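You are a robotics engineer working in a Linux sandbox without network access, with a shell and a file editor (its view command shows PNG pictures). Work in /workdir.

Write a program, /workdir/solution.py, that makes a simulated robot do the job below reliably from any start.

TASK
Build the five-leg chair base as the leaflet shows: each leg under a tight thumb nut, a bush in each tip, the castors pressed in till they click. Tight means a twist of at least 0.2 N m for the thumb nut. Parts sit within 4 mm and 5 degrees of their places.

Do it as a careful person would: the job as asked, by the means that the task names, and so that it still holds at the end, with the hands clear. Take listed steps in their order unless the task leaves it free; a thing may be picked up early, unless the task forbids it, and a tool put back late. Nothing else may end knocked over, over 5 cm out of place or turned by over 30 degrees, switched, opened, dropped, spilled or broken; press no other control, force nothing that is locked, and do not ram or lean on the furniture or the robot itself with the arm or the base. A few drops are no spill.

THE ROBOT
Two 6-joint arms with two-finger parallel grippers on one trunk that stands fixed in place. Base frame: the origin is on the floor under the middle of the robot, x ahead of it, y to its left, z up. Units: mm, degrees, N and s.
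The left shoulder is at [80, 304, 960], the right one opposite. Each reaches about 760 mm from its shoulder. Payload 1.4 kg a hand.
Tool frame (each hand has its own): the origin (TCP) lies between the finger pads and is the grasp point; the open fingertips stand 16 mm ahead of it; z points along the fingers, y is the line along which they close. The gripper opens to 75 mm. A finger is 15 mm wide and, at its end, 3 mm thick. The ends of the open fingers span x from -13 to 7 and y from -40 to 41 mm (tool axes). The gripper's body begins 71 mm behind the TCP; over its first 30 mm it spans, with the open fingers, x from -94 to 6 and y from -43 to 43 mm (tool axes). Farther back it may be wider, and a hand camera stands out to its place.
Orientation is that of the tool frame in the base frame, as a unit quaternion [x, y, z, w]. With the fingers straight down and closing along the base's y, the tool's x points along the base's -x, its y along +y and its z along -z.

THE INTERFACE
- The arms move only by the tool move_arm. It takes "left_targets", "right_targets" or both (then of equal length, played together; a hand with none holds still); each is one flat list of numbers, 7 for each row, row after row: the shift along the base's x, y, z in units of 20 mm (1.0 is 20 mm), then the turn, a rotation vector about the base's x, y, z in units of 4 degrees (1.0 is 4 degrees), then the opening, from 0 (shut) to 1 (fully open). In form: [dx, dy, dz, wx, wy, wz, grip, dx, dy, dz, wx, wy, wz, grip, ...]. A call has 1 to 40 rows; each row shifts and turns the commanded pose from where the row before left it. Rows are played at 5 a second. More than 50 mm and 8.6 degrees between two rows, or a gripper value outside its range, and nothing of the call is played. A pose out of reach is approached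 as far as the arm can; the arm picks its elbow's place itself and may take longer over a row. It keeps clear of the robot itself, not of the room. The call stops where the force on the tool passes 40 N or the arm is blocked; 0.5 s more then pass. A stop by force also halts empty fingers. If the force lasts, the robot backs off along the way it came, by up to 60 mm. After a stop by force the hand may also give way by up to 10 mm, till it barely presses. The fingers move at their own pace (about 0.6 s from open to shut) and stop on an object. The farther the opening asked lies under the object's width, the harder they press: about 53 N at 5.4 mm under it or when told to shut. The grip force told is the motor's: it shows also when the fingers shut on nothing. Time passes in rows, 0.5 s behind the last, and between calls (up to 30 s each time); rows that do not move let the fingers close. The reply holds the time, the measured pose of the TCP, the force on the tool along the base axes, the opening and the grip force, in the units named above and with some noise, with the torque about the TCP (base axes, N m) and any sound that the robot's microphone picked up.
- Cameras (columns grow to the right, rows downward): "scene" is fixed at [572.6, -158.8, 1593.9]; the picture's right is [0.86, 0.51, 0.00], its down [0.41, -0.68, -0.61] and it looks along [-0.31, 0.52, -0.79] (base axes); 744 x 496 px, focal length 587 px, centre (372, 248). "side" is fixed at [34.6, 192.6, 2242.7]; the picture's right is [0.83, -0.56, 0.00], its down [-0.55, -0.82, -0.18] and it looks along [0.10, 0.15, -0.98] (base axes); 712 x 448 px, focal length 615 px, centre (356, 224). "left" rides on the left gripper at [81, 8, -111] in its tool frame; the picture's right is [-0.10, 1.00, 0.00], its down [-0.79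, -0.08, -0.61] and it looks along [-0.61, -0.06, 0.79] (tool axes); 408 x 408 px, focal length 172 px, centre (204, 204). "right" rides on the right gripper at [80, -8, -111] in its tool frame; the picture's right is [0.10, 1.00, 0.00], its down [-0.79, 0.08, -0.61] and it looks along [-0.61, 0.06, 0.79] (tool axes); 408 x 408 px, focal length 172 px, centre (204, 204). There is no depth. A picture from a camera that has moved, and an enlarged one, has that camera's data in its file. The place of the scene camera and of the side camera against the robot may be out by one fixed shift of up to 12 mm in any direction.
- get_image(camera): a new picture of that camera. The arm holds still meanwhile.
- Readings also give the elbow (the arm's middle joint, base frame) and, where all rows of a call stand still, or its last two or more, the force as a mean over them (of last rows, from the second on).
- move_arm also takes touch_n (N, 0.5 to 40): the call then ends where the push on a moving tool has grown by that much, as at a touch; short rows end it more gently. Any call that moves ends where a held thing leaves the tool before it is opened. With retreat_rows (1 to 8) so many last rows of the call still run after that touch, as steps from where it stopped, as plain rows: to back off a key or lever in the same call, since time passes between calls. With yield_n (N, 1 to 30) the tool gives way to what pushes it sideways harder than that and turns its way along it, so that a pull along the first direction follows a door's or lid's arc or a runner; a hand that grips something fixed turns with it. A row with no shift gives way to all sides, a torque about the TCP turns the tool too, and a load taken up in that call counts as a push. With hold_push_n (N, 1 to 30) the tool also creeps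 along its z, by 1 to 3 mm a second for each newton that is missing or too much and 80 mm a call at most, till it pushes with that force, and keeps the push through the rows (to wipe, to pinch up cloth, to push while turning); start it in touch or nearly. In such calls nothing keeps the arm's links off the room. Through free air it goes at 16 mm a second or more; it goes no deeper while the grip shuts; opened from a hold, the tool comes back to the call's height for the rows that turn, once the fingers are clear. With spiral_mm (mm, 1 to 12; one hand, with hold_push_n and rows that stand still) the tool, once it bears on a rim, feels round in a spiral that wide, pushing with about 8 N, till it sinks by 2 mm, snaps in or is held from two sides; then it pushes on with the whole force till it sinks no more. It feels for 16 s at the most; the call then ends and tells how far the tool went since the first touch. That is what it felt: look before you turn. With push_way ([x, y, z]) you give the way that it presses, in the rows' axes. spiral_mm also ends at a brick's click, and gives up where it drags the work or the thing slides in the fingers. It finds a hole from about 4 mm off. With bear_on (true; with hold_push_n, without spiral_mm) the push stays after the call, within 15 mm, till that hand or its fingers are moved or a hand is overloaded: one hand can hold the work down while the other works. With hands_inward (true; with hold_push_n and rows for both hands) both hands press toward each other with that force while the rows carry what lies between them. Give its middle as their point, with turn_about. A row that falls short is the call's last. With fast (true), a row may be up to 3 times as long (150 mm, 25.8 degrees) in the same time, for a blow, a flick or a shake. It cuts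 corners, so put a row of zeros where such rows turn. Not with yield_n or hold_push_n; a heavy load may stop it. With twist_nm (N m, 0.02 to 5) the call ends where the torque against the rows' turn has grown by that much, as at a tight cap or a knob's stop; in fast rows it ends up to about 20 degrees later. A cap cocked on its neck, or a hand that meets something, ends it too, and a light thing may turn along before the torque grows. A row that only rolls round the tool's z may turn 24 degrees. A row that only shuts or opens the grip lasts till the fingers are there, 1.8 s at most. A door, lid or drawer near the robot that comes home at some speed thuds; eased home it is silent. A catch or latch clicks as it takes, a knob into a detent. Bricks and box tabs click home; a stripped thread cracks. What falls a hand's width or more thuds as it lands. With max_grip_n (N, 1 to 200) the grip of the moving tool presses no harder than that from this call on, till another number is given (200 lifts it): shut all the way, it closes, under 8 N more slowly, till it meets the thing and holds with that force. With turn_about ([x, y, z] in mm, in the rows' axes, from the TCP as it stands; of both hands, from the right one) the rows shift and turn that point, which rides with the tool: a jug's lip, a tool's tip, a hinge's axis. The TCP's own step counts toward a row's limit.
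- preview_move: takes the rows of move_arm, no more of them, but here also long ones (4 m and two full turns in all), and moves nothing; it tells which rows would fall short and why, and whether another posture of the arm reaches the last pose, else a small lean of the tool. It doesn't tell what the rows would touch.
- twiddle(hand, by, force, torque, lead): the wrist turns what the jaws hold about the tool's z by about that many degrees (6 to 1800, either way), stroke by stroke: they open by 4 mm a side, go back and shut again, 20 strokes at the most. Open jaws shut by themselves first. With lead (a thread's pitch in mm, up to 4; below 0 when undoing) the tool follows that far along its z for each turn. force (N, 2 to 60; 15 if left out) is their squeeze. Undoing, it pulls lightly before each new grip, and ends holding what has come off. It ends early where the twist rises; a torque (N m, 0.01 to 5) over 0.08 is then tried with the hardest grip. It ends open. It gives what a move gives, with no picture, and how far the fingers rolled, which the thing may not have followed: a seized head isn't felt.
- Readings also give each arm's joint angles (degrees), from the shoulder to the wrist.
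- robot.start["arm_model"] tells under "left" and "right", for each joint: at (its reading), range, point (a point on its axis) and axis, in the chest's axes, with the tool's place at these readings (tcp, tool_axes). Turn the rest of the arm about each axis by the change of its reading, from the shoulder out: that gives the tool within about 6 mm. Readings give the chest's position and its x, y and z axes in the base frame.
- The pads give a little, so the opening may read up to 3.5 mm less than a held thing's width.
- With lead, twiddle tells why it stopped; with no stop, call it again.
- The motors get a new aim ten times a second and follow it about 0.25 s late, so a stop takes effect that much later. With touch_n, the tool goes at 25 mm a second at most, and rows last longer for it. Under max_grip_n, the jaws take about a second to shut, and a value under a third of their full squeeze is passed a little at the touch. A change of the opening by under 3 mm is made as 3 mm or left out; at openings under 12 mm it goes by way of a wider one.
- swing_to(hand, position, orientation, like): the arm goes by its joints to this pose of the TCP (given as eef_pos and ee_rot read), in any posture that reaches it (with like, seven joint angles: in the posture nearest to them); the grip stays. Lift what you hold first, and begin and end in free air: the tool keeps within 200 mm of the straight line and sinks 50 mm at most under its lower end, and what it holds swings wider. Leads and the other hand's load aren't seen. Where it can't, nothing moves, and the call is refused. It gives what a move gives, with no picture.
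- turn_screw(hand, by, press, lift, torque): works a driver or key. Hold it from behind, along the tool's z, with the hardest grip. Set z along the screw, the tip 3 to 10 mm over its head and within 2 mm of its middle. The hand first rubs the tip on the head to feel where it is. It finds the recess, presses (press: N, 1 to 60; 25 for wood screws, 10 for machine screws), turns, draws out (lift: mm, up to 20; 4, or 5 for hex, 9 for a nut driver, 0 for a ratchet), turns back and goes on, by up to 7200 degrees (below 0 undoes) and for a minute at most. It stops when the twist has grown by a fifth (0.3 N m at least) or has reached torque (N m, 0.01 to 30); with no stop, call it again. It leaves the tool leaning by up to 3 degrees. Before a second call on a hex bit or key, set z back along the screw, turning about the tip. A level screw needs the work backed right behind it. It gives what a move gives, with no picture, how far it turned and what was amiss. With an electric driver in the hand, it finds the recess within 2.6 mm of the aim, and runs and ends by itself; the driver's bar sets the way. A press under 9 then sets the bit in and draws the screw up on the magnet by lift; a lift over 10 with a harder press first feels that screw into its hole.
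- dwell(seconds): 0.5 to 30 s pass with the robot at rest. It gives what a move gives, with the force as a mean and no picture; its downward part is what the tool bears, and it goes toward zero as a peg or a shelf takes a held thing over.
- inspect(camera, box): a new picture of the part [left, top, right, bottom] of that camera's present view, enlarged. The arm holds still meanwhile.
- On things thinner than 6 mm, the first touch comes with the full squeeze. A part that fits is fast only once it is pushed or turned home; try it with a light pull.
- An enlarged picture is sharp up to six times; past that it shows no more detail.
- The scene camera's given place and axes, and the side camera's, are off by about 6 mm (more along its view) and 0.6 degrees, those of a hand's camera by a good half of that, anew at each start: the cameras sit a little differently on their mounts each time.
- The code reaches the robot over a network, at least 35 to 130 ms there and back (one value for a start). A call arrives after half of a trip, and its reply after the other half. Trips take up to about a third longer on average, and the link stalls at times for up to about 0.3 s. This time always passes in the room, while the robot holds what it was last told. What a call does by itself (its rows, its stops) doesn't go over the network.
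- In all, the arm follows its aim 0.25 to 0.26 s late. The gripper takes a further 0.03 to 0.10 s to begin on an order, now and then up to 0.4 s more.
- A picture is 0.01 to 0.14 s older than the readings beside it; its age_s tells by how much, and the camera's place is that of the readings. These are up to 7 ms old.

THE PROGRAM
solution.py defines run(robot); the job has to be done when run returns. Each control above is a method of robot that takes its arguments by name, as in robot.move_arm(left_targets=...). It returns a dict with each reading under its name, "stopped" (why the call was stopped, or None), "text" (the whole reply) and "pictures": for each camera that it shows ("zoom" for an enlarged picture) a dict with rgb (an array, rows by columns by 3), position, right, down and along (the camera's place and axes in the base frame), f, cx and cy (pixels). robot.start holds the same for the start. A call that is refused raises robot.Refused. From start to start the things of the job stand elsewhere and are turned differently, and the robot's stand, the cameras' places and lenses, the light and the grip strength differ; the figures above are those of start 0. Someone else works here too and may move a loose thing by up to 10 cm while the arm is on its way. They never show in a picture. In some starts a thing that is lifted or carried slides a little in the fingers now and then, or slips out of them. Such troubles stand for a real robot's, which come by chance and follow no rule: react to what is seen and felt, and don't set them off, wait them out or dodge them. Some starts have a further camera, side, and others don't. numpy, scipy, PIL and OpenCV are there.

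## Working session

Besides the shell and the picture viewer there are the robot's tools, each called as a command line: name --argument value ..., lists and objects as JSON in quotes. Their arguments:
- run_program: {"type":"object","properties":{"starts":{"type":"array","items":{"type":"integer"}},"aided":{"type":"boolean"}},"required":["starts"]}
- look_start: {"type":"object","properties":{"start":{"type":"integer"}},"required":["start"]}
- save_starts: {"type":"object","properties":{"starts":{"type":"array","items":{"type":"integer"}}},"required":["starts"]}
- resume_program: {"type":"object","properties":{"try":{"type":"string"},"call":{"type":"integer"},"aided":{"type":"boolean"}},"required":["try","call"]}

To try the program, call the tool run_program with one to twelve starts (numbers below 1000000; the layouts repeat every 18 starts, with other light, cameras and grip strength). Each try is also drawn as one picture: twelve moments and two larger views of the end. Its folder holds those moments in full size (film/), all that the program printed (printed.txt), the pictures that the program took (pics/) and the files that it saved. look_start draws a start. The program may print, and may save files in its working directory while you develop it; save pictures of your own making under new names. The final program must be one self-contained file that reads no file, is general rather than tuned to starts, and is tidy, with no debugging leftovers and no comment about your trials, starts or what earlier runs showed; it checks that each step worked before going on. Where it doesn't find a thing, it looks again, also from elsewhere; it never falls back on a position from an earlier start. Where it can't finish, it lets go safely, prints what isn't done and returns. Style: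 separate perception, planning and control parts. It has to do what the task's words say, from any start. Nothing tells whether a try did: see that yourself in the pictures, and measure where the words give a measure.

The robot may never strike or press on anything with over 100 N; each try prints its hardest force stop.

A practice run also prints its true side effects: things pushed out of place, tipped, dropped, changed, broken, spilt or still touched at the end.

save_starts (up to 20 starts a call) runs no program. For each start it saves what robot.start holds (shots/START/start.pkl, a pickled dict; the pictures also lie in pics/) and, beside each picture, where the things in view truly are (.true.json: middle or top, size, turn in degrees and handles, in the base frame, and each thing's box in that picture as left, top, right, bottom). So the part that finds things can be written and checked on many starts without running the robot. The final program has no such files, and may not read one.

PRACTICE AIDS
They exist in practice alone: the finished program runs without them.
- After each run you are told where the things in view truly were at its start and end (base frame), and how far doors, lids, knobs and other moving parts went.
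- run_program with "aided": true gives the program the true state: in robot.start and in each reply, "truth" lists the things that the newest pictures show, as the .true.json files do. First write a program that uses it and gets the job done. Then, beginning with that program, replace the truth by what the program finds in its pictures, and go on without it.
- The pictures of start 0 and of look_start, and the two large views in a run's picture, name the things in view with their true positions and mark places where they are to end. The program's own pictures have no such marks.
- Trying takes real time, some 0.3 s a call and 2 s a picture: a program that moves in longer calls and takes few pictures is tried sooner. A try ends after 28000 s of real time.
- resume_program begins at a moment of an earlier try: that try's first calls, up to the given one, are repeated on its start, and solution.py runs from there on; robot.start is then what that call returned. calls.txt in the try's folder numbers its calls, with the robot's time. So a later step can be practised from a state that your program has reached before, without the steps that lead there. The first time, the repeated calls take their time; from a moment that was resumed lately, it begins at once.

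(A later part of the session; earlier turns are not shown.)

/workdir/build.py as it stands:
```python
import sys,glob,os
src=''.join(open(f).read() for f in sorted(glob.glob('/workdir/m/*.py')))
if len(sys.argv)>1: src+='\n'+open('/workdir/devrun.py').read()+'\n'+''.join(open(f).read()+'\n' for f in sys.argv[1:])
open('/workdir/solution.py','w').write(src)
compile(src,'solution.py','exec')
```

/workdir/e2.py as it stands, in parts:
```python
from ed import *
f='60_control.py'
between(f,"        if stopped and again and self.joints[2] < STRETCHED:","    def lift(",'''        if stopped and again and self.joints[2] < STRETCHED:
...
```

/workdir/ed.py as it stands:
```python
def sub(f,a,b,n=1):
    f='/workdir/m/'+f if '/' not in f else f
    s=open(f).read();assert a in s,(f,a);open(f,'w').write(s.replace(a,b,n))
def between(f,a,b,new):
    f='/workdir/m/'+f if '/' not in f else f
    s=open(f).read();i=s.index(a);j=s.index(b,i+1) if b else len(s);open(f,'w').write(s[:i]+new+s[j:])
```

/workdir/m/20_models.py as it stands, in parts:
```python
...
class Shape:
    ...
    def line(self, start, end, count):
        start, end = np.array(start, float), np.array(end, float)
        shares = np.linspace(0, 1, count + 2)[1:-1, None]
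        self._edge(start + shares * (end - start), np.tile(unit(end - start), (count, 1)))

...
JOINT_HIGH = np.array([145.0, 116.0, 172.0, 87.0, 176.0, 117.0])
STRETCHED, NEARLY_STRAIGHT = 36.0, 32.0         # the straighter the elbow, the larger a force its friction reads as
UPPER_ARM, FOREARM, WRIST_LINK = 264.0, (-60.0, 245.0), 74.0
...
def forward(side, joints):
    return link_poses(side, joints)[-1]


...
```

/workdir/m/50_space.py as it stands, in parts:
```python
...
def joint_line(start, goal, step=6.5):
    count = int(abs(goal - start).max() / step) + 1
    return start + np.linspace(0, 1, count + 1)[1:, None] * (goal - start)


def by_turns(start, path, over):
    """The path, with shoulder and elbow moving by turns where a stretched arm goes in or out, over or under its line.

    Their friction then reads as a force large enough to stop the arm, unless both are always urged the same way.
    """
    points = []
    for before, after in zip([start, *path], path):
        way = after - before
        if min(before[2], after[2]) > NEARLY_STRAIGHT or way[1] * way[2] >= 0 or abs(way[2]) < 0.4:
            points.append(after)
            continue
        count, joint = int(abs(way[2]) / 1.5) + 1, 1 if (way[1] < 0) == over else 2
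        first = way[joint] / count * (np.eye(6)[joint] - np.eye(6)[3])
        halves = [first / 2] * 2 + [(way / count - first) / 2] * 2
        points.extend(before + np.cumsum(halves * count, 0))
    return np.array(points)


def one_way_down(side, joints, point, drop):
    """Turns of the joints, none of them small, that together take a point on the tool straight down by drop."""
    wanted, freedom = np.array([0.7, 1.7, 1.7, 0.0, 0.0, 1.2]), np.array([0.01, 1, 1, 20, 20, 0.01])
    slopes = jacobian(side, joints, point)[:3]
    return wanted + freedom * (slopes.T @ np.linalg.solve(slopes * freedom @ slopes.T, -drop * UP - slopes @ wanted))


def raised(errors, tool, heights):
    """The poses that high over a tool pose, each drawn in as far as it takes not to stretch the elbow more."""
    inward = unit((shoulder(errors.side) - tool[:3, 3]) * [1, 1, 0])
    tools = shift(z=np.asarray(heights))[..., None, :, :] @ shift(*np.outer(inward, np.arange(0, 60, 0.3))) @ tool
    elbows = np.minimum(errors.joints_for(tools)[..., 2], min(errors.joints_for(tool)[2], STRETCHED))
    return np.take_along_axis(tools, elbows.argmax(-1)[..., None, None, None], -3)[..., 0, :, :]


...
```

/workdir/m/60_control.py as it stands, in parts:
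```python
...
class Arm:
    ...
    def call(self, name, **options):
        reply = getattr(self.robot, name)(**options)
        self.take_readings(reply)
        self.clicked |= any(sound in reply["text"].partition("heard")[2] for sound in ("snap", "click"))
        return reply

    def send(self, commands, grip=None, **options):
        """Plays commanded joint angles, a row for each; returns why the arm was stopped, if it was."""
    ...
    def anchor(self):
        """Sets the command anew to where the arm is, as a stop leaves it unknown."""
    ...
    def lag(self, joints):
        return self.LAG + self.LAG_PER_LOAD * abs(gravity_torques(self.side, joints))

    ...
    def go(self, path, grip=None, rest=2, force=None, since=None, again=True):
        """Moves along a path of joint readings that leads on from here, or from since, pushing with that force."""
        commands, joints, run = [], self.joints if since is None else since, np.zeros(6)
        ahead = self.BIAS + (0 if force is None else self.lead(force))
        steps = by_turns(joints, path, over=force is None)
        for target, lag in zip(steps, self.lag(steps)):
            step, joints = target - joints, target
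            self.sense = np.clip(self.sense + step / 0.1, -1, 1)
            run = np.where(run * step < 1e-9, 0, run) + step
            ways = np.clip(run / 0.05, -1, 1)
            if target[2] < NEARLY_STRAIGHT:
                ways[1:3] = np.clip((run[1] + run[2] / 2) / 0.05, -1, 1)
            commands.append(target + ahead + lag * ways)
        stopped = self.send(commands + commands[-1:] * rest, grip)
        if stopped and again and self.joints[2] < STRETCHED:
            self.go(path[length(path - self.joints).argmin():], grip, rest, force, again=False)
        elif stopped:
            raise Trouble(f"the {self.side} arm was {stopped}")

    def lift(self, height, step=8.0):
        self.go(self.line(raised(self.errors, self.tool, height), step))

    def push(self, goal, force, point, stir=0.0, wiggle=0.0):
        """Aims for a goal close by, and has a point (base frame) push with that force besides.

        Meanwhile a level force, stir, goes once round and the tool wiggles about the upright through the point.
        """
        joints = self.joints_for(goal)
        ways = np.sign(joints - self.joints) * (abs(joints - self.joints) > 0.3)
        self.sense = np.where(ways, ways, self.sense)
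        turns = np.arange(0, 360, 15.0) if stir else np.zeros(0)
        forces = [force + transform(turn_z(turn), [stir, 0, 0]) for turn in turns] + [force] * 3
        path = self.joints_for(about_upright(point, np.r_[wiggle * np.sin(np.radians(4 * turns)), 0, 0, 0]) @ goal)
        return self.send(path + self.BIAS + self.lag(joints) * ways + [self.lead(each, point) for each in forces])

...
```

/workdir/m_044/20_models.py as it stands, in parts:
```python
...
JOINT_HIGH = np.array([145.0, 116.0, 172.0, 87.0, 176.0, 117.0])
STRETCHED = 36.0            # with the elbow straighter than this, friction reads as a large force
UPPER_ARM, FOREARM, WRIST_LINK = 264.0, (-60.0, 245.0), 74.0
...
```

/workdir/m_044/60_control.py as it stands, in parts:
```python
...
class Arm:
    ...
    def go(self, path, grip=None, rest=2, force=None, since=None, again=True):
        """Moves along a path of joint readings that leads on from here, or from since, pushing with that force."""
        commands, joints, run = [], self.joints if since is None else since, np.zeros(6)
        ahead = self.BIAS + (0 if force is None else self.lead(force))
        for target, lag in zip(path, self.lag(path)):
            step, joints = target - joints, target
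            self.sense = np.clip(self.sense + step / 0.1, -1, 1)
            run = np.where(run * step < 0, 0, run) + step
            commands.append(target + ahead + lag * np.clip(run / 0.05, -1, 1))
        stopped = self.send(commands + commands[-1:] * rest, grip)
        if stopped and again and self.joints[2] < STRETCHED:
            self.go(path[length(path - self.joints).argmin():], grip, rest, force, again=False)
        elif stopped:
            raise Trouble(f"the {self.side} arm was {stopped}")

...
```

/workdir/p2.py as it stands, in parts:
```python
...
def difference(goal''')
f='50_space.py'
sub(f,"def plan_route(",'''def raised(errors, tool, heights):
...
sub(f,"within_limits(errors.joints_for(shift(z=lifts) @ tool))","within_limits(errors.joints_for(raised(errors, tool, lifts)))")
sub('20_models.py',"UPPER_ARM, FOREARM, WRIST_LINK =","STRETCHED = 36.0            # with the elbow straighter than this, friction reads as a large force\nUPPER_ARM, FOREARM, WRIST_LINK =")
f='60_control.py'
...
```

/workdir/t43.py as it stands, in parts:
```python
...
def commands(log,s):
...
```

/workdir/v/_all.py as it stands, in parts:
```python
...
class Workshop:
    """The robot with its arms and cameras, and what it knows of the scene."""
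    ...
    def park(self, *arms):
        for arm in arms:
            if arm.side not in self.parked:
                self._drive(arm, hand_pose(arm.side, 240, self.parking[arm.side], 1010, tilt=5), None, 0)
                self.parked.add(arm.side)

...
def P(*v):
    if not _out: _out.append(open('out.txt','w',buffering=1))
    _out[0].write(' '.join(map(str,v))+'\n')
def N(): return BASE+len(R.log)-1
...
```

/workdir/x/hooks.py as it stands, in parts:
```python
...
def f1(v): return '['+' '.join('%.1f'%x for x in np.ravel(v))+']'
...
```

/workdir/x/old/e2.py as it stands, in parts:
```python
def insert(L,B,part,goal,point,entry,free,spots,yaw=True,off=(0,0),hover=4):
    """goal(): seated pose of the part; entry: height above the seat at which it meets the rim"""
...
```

```bash
cd /workdir; cut -c1-150 runs/048_start68/out.txt
```

```text
near #6 [55.4 32.5 42.5] cmd-q [1.0 -0.5 0.7] F [-11.7 -1.9 -3.6] [-13.84, -0.85, -4.6]
el #7 [54.5 30.3 44.5] cmd-q [-1.0 -0.4 0.6] F [-4.4 -0.2 -4.6] [-3.83, -0.16, -4.19]
sh #8 [55.5 32.5 41.3] cmd-q [1.4 -1.4 1.1] F [-10.8 0.7 -3.4] [0.09, -0.16, -0.2]
el #9 [54.5 30.4 43.9] cmd-q [-0.9 -0.5 0.1] F [8.4 -0.1 2.0] [-0.87, 0.15, -2.16]
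sh #10 [56.4 30.9 41.9] cmd-q [0.5 0.3 -0.2] F [-13.5 -0.2 -4.3] [-9.51, -0.18, -2.0]
el #11 [55.2 30.3 42.9] cmd-q [-0.7 -1.9 1.7] F [0.2 0.2 -3.0] [5.86, -0.14, -1.18]
sh #12 [56.7 31.7 40.3] cmd-q [0.9 -0.6 0.4] F [-14.6 0.4 -3.9] [-4.33, 0.03, 1.05]
el #13 [56.0 28.6 42.6] cmd-q [-1.2 0.5 0.4] F [-4.5 -0.6 -4.2] [-2.94, -0.15, -3.76]
sh #14 [57.1 29.6 41.0] cmd-q [1.2 -0.2 -0.5] F [1.8 0.1 3.2] [2.75, -0.15, 3.02]
el #15 [54.9 27.4 43.7] cmd-q [0.3 -0.5 0.0] F [-10.6 -0.6 -3.9] [-10.84, -0.18, -4.55]
sh #16 [56.2 28.8 42.5] cmd-q [1.2 -0.6 -0.9] F [-13.2 -0.8 -4.1] [-11.33, -0.14, -2.51]
  !! move_arm #17 stopped in row 5 (left hand): the force on the tool passed its limit at 40 N (the readings are from after the stop); the commanded p
tr #18 [55.5 28.0 45.6] cmd-q [0.7 -0.2 1.0] F [2.9 -0.1 1.2] None
sh #19 [52.9 29.0 48.2] cmd-q [-0.3 -2.1 -0.4] F [-35.4 0.8 -18.5] [-24.29, 0.52, -12.72]
el #20 [55.4 31.0 46.0] cmd-q [-1.2 0.3 -0.5] F [12.2 0.5 4.2] [13.83, -0.19, 3.26]
sh #21 [54.3 31.0 47.1] cmd-q [-1.8 -1.2 1.1] F [-0.9 0.1 -4.3] [-0.63, 0.1, -4.09]
el #22 [55.8 33.0 45.4] cmd-q [-1.8 0.3 -0.9] F [15.2 -0.2 4.0] [9.16, -0.22, 2.96]
sh #23 [54.6 33.1 46.3] cmd-q [-1.7 -0.3 1.2] F [8.7 -0.5 0.4] [8.7, -0.02, -0.08]
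el #24 [55.1 36.0 44.5] cmd-q [-0.7 -0.6 -0.7] F [0.4 0.0 -0.7] [4.44, 0.32, 0.66]
sh #25 [53.2 36.7 45.1] cmd-q [-1.0 -0.8 1.4] F [15.2 -0.1 2.2] [14.68, -0.18, 3.25]
el #26 [53.4 37.9 43.9] cmd-q [-0.4 1.0 -1.4] F [7.6 0.3 3.0] [6.72, 0.13, 2.77]
sh #27 [52.4 37.8 45.4] cmd-q [-1.9 -0.0 0.6] F [5.6 0.1 -1.3] [5.37, 0.03, -1.93]
el #28 [52.9 38.8 44.0] cmd-q [-0.8 1.3 -1.2] F [9.1 -0.5 4.1] [9.15, 0.04, 3.32]
END t48 cpu1
```

```bash
cd /workdir; cat > x/st.py <<'EOF'
def main(R):
    W=Workshop(R);a=W.arms['left'];W.park(*W.arms.values())
    def show(t): P(t,'#%d'%N(),f1(a.joints[1:4]),'F',f1(a.force),'t%.1f'%R.last['time_s'])
    def swing(q):
        goal=forward('left',q)
        try:
            r=a.call("swing_to", hand='left', position=goal[:3, 3].tolist(),orientation=Rotation.from_matrix(goal[:3, :3]).as_quat().tolist(),like=np.insert(q, 2, 0).tolist())
            a.command=goal
            if r['stopped']: a.anchor()
        except R.Refused: pass
    q=np.array([0,55,40,35,90,0.])
    a.go(joint_line(a.joints,q+[0,-13,18,-7,0,0]));a.go(joint_line(a.joints,q,2),rest=3);show('near')
    for el in (28,26,24,22,24,22):
        swing(np.array([0,60,el,70-el,90,0.]));show('out')
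        swing(np.array([0,66,el+1,64-el,90,0.]));show('down')
        if el<25:
            swing(np.array([0,58,el-1,72-el,90,0.]));show('up')
        swing(np.array([0,52,40,38,90,0.]));show('in')
EOF
python build.py x/hooks.py x/st.py
```

```text
(no output)
```

run_program --starts '[68]' --aided true

```text
start 68: the program ran to its end; ended at 38 s after 33 calls; force stops 5, the hardest at 40 N; side effects: none; picture: runs/049_start68/film.png
truly, at the start (base frame, mm): base hub middle [490.0, 200.0, 779.0], turned -90.0 degrees; base leg middle [345.0, 544.0, 760.0], turned -90.0 degrees; castor bush middle [310.0, -109.0, 760.0], turned -117.0 degrees; base leg middle [409.0, 544.0, 760.0], turned -90.0 degrees; castor bush middle [377.0, -109.0, 760.0], turned 138.0 degrees; base leg middle [473.0, 544.0, 760.0], turned -90.0 degrees; castor bush middle [459.0, -123.0, 760.0], turned -113.0 degrees; base leg middle [553.0, 562.0, 760.0], turned -93.0 degrees; castor bush middle [750.0, -60.0, 751.0], turned -167.0 degrees; base leg middle [601.0, 544.0, 760.0], turned -90.0 degrees; castor bush middle [720.0, 4.0, 750.0], turned 119.0 degrees; thumb nut middle [319.0, -63.0, 757.0], turned -179.0 degrees; braked castor middle [340.0, -180.0, 788.0], turned 0.0 degrees; thumb nut middle [376.0, -60.0, 757.0], turned -33.0 degrees; braked castor middle [416.0, -180.0, 788.0], turned 0.0 degrees; thumb nut middle [444.0, -40.0, 757.0], turned -16.0 degrees
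truly, at the end (base frame, mm): base hub middle [490.0, 200.0, 779.0], turned -90.0 degrees; base leg middle [345.0, 544.0, 760.0], turned -90.0 degrees; castor bush middle [310.0, -109.0, 760.0], turned -117.0 degrees; base leg middle [409.0, 544.0, 760.0], turned -90.0 degrees; castor bush middle [377.0, -109.0, 760.0], turned 138.0 degrees; base leg middle [473.0, 544.0, 760.0], turned -90.0 degrees; castor bush middle [459.0, -123.0, 760.0], turned -113.0 degrees; base leg middle [553.0, 562.0, 760.0], turned -93.0 degrees; castor bush middle [750.0, -60.0, 751.0], turned -167.0 degrees; base leg middle [601.0, 544.0, 760.0], turned -90.0 degrees; castor bush middle [720.0, 4.0, 750.0], turned 119.0 degrees; thumb nut middle [319.0, -63.0, 757.0], turned -179.0 degrees; braked castor middle [340.0, -180.0, 788.0], turned 0.0 degrees; thumb nut middle [376.0, -60.0, 757.0], turned -33.0 degrees; braked castor middle [416.0, -180.0, 788.0], turned 0.0 degrees; thumb nut middle [444.0, -40.0, 757.0], turned -16.0 degrees
```

```bash
cd /workdir; cut -c1-150 runs/049_start68/out.txt
```

```text
near #6 [54.9 40.0 35.3] F [-16.0 -1.0 -4.8] t14.6
out #7 [57.8 29.5 39.1] F [-13.6 0.3 -3.3] t15.5
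down #8 [64.4 30.4 37.0] F [-14.2 -1.4 -2.1] t16.3
in #9 [53.6 37.5 39.5] F [11.5 -0.9 5.5] t17.2
out #10 [58.2 27.3 41.5] F [-12.4 -1.3 -3.6] t18.1
down #11 [64.8 28.8 40.0] F [-5.5 -0.3 -0.9] t19.0
in #12 [54.4 36.8 40.5] F [12.5 -0.7 5.2] t19.9
out #13 [57.0 27.0 42.0] F [-12.3 -0.4 -3.1] t20.8
down #14 [64.4 28.3 40.9] F [-15.8 -0.8 -4.4] t21.7
  !! swing_to #15 stopped (left hand): the force on the tool passed its limit at 40 N (the readings are from after the stop); the commanded pose is no
up #16 [64.7 29.9 41.4] F [-11.5 -0.2 -3.7] t23.3
in #17 [53.9 37.8 40.6] F [11.9 -0.5 4.2] t24.2
out #18 [58.7 24.2 45.7] F [-29.9 -1.0 -12.3] t25.2
  !! swing_to #19 stopped (left hand): the force on the tool passed its limit at 40 N (the readings are from after the stop); the commanded pose is no
down #20 [61.0 27.5 47.6] F [14.4 -1.1 2.5] t26.8
  !! swing_to #21 stopped (left hand): the force on the tool passed its limit at 40 N (the readings are from after the stop); the commanded pose is no
up #22 [59.8 27.6 49.7] F [6.6 -0.1 1.1] t28.8
in #23 [54.3 38.9 41.6] F [13.5 0.3 3.6] t29.7
out #24 [57.2 26.3 42.3] F [-11.9 -1.1 -2.3] t30.6
down #25 [65.0 27.7 41.3] F [-5.5 -0.3 -1.9] t31.4
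  !! swing_to #26 stopped (left hand): the force on the tool passed its limit at 40 N (the readings are from after the stop); the commanded pose is no
up #27 [65.5 29.0 42.7] F [7.8 -0.7 -2.2] t33.2
in #28 [53.9 37.4 40.9] F [11.5 -0.3 5.0] t34.1
out #29 [58.0 23.1 45.3] F [-10.5 -0.4 -2.3] t35.0
down #30 [64.1 26.7 42.7] F [-8.4 -0.6 -2.5] t35.9
  !! swing_to #31 stopped (left hand): the force on the tool passed its limit at 40 N (the readings are from after the stop); the commanded pose is no
up #32 [65.4 29.2 42.8] F [-2.3 -0.5 -2.7] t37.5
in #33 [53.9 37.2 40.9] F [11.9 -0.4 5.0] t38.5
END t38 cpu1
```

```bash
cd /workdir; cat > e3.py <<'EOF'
from ed import *
f='60_control.py'
between(f,"        steps = by_turns(","        stopped = self.send(commands + commands",'''        for target, lag in zip(path, self.lag(path)):
            step, joints = target - joints, target
            self.sense = np.clip(self.sense + step / 0.1, -1, 1)
            run = np.where(run * step < 0, 0, run) + step
            commands.append(target + ahead + lag * np.clip(run / 0.05, -1, 1))
''')
between(f,"    def lift(","    def push(",'''    def lift(self, height, step=8.0):
        """Raises the tool; a stretched arm that keeps being stopped by its own friction is drawn in briskly."""
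        path = self.line(raised(self.errors, self.tool, height), step)
        try:
            self.go(path, again=False)
        except Trouble:
            if self.joints[2] > STRETCHED:
                raise
            self.go(path[-1:] + [0, -6, 12, -6, 0, 0])

''')
between('50_space.py','def by_turns','def one_way_down','')
sub('20_models.py','STRETCHED, NEARLY_STRAIGHT = 36.0, 32.0         # the straighter the elbow, the larger a force its friction reads as','STRETCHED = 36.0            # with the elbow straighter than this, friction reads as a large force')
EOF
python e3.py; cat > x/o.py <<'EOF'
TMAX=4500;TRMAX=12
EOF
python build.py x/hooks.py x/o.py
```

```text
(no output)
```

run_program --starts '[57]' --aided true

```text
start 57: the program ran to its end; ended at 3459 s after 1768 calls; force stops 3, the hardest at 54 N; side effects: none; picture: runs/050_start57/film.png
truly, at the start (base frame, mm): base hub middle [490.0, 200.0, 779.0], turned -90.0 degrees; base leg middle [345.0, 544.0, 760.0], turned -90.0 degrees; castor bush middle [325.0, -110.0, 760.0], turned -90.0 degrees; base leg middle [409.0, 544.0, 760.0], turned -90.0 degrees; castor bush middle [401.0, -110.0, 760.0], turned -90.0 degrees; base leg middle [473.0, 544.0, 760.0], turned -90.0 degrees; castor bush middle [465.0, -94.0, 760.0], turned 167.0 degrees; base leg middle [537.0, 544.0, 760.0], turned -90.0 degrees; castor bush middle [672.0, -89.0, 760.0], turned 146.0 degrees; base leg middle [601.0, 544.0, 760.0], turned -90.0 degrees; castor bush middle [756.0, -71.0, 751.0], turned -50.0 degrees; thumb nut middle [345.0, -52.0, 757.0], turned 162.0 degrees; braked castor middle [364.0, -258.0, 765.0], turned 160.0 degrees; thumb nut middle [403.0, -30.0, 757.0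], turned 166.0 degrees; braked castor middle [416.0, -180.0, 788.0], turned 0.0 degrees; thumb nut middle [477.0, -50.0, 757.0], turned -90.0 degrees
truly, at the end (base frame, mm): base hub middle [476.0, 240.0, 779.0], turned -89.0 degrees; base leg middle [452.0, 126.0, 786.0], turned -107.0 degrees; castor bush middle [427.0, 418.0, 792.0], turned -36.0 degrees; base leg middle [369.0, 238.0, 786.0], turned -179.0 degrees; castor bush middle [300.0, 238.0, 792.0], turned -179.0 degrees; base leg middle [584.0, 171.0, 786.0], turned -35.0 degrees; base leg middle [449.0, 353.0, 786.0], turned 109.0 degrees; castor bush middle [639.0, 351.0, 792.0], turned -108.0 degrees; base leg middle [584.0, 310.0, 786.0], turned 36.0 degrees; castor bush middle [641.0, 131.0, 792.0], turned -10.0 degrees; thumb nut middle [471.0, 184.0, 805.0], turned 17.0 degrees; braked castor middle [652.0, 123.0, 818.0], turned -35.0 degrees; thumb nut middle [470.0, 295.0, 805.0], turned 38.0 degrees; braked castor middle [428.0, 47.0, 818.0], turned -107.0 degrees; thumb nut middle [536.0, 206.0, 805.0], turned -89.0 degrees; braked castor middle [651.0, 359.0, 818.0], turned 36.0 degrees
trouble: the leg slipped out of the fingers
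trouble: the castor does not sit at its place
trouble: the castor does not sit at its place
trouble: the castor does not sit at its place
trouble: the castor does not sit at its place
trouble: the castor does not sit at its place
trouble: the castor does not sit at its place
trouble: the castor does not sit at its place
trouble: the castor is not where it was
trouble: the hub is not where it was
trouble: the castor does not sit at its place
trouble: the castor does not sit at its place
capped
not done: 1 of the 5 places lack their castor
```

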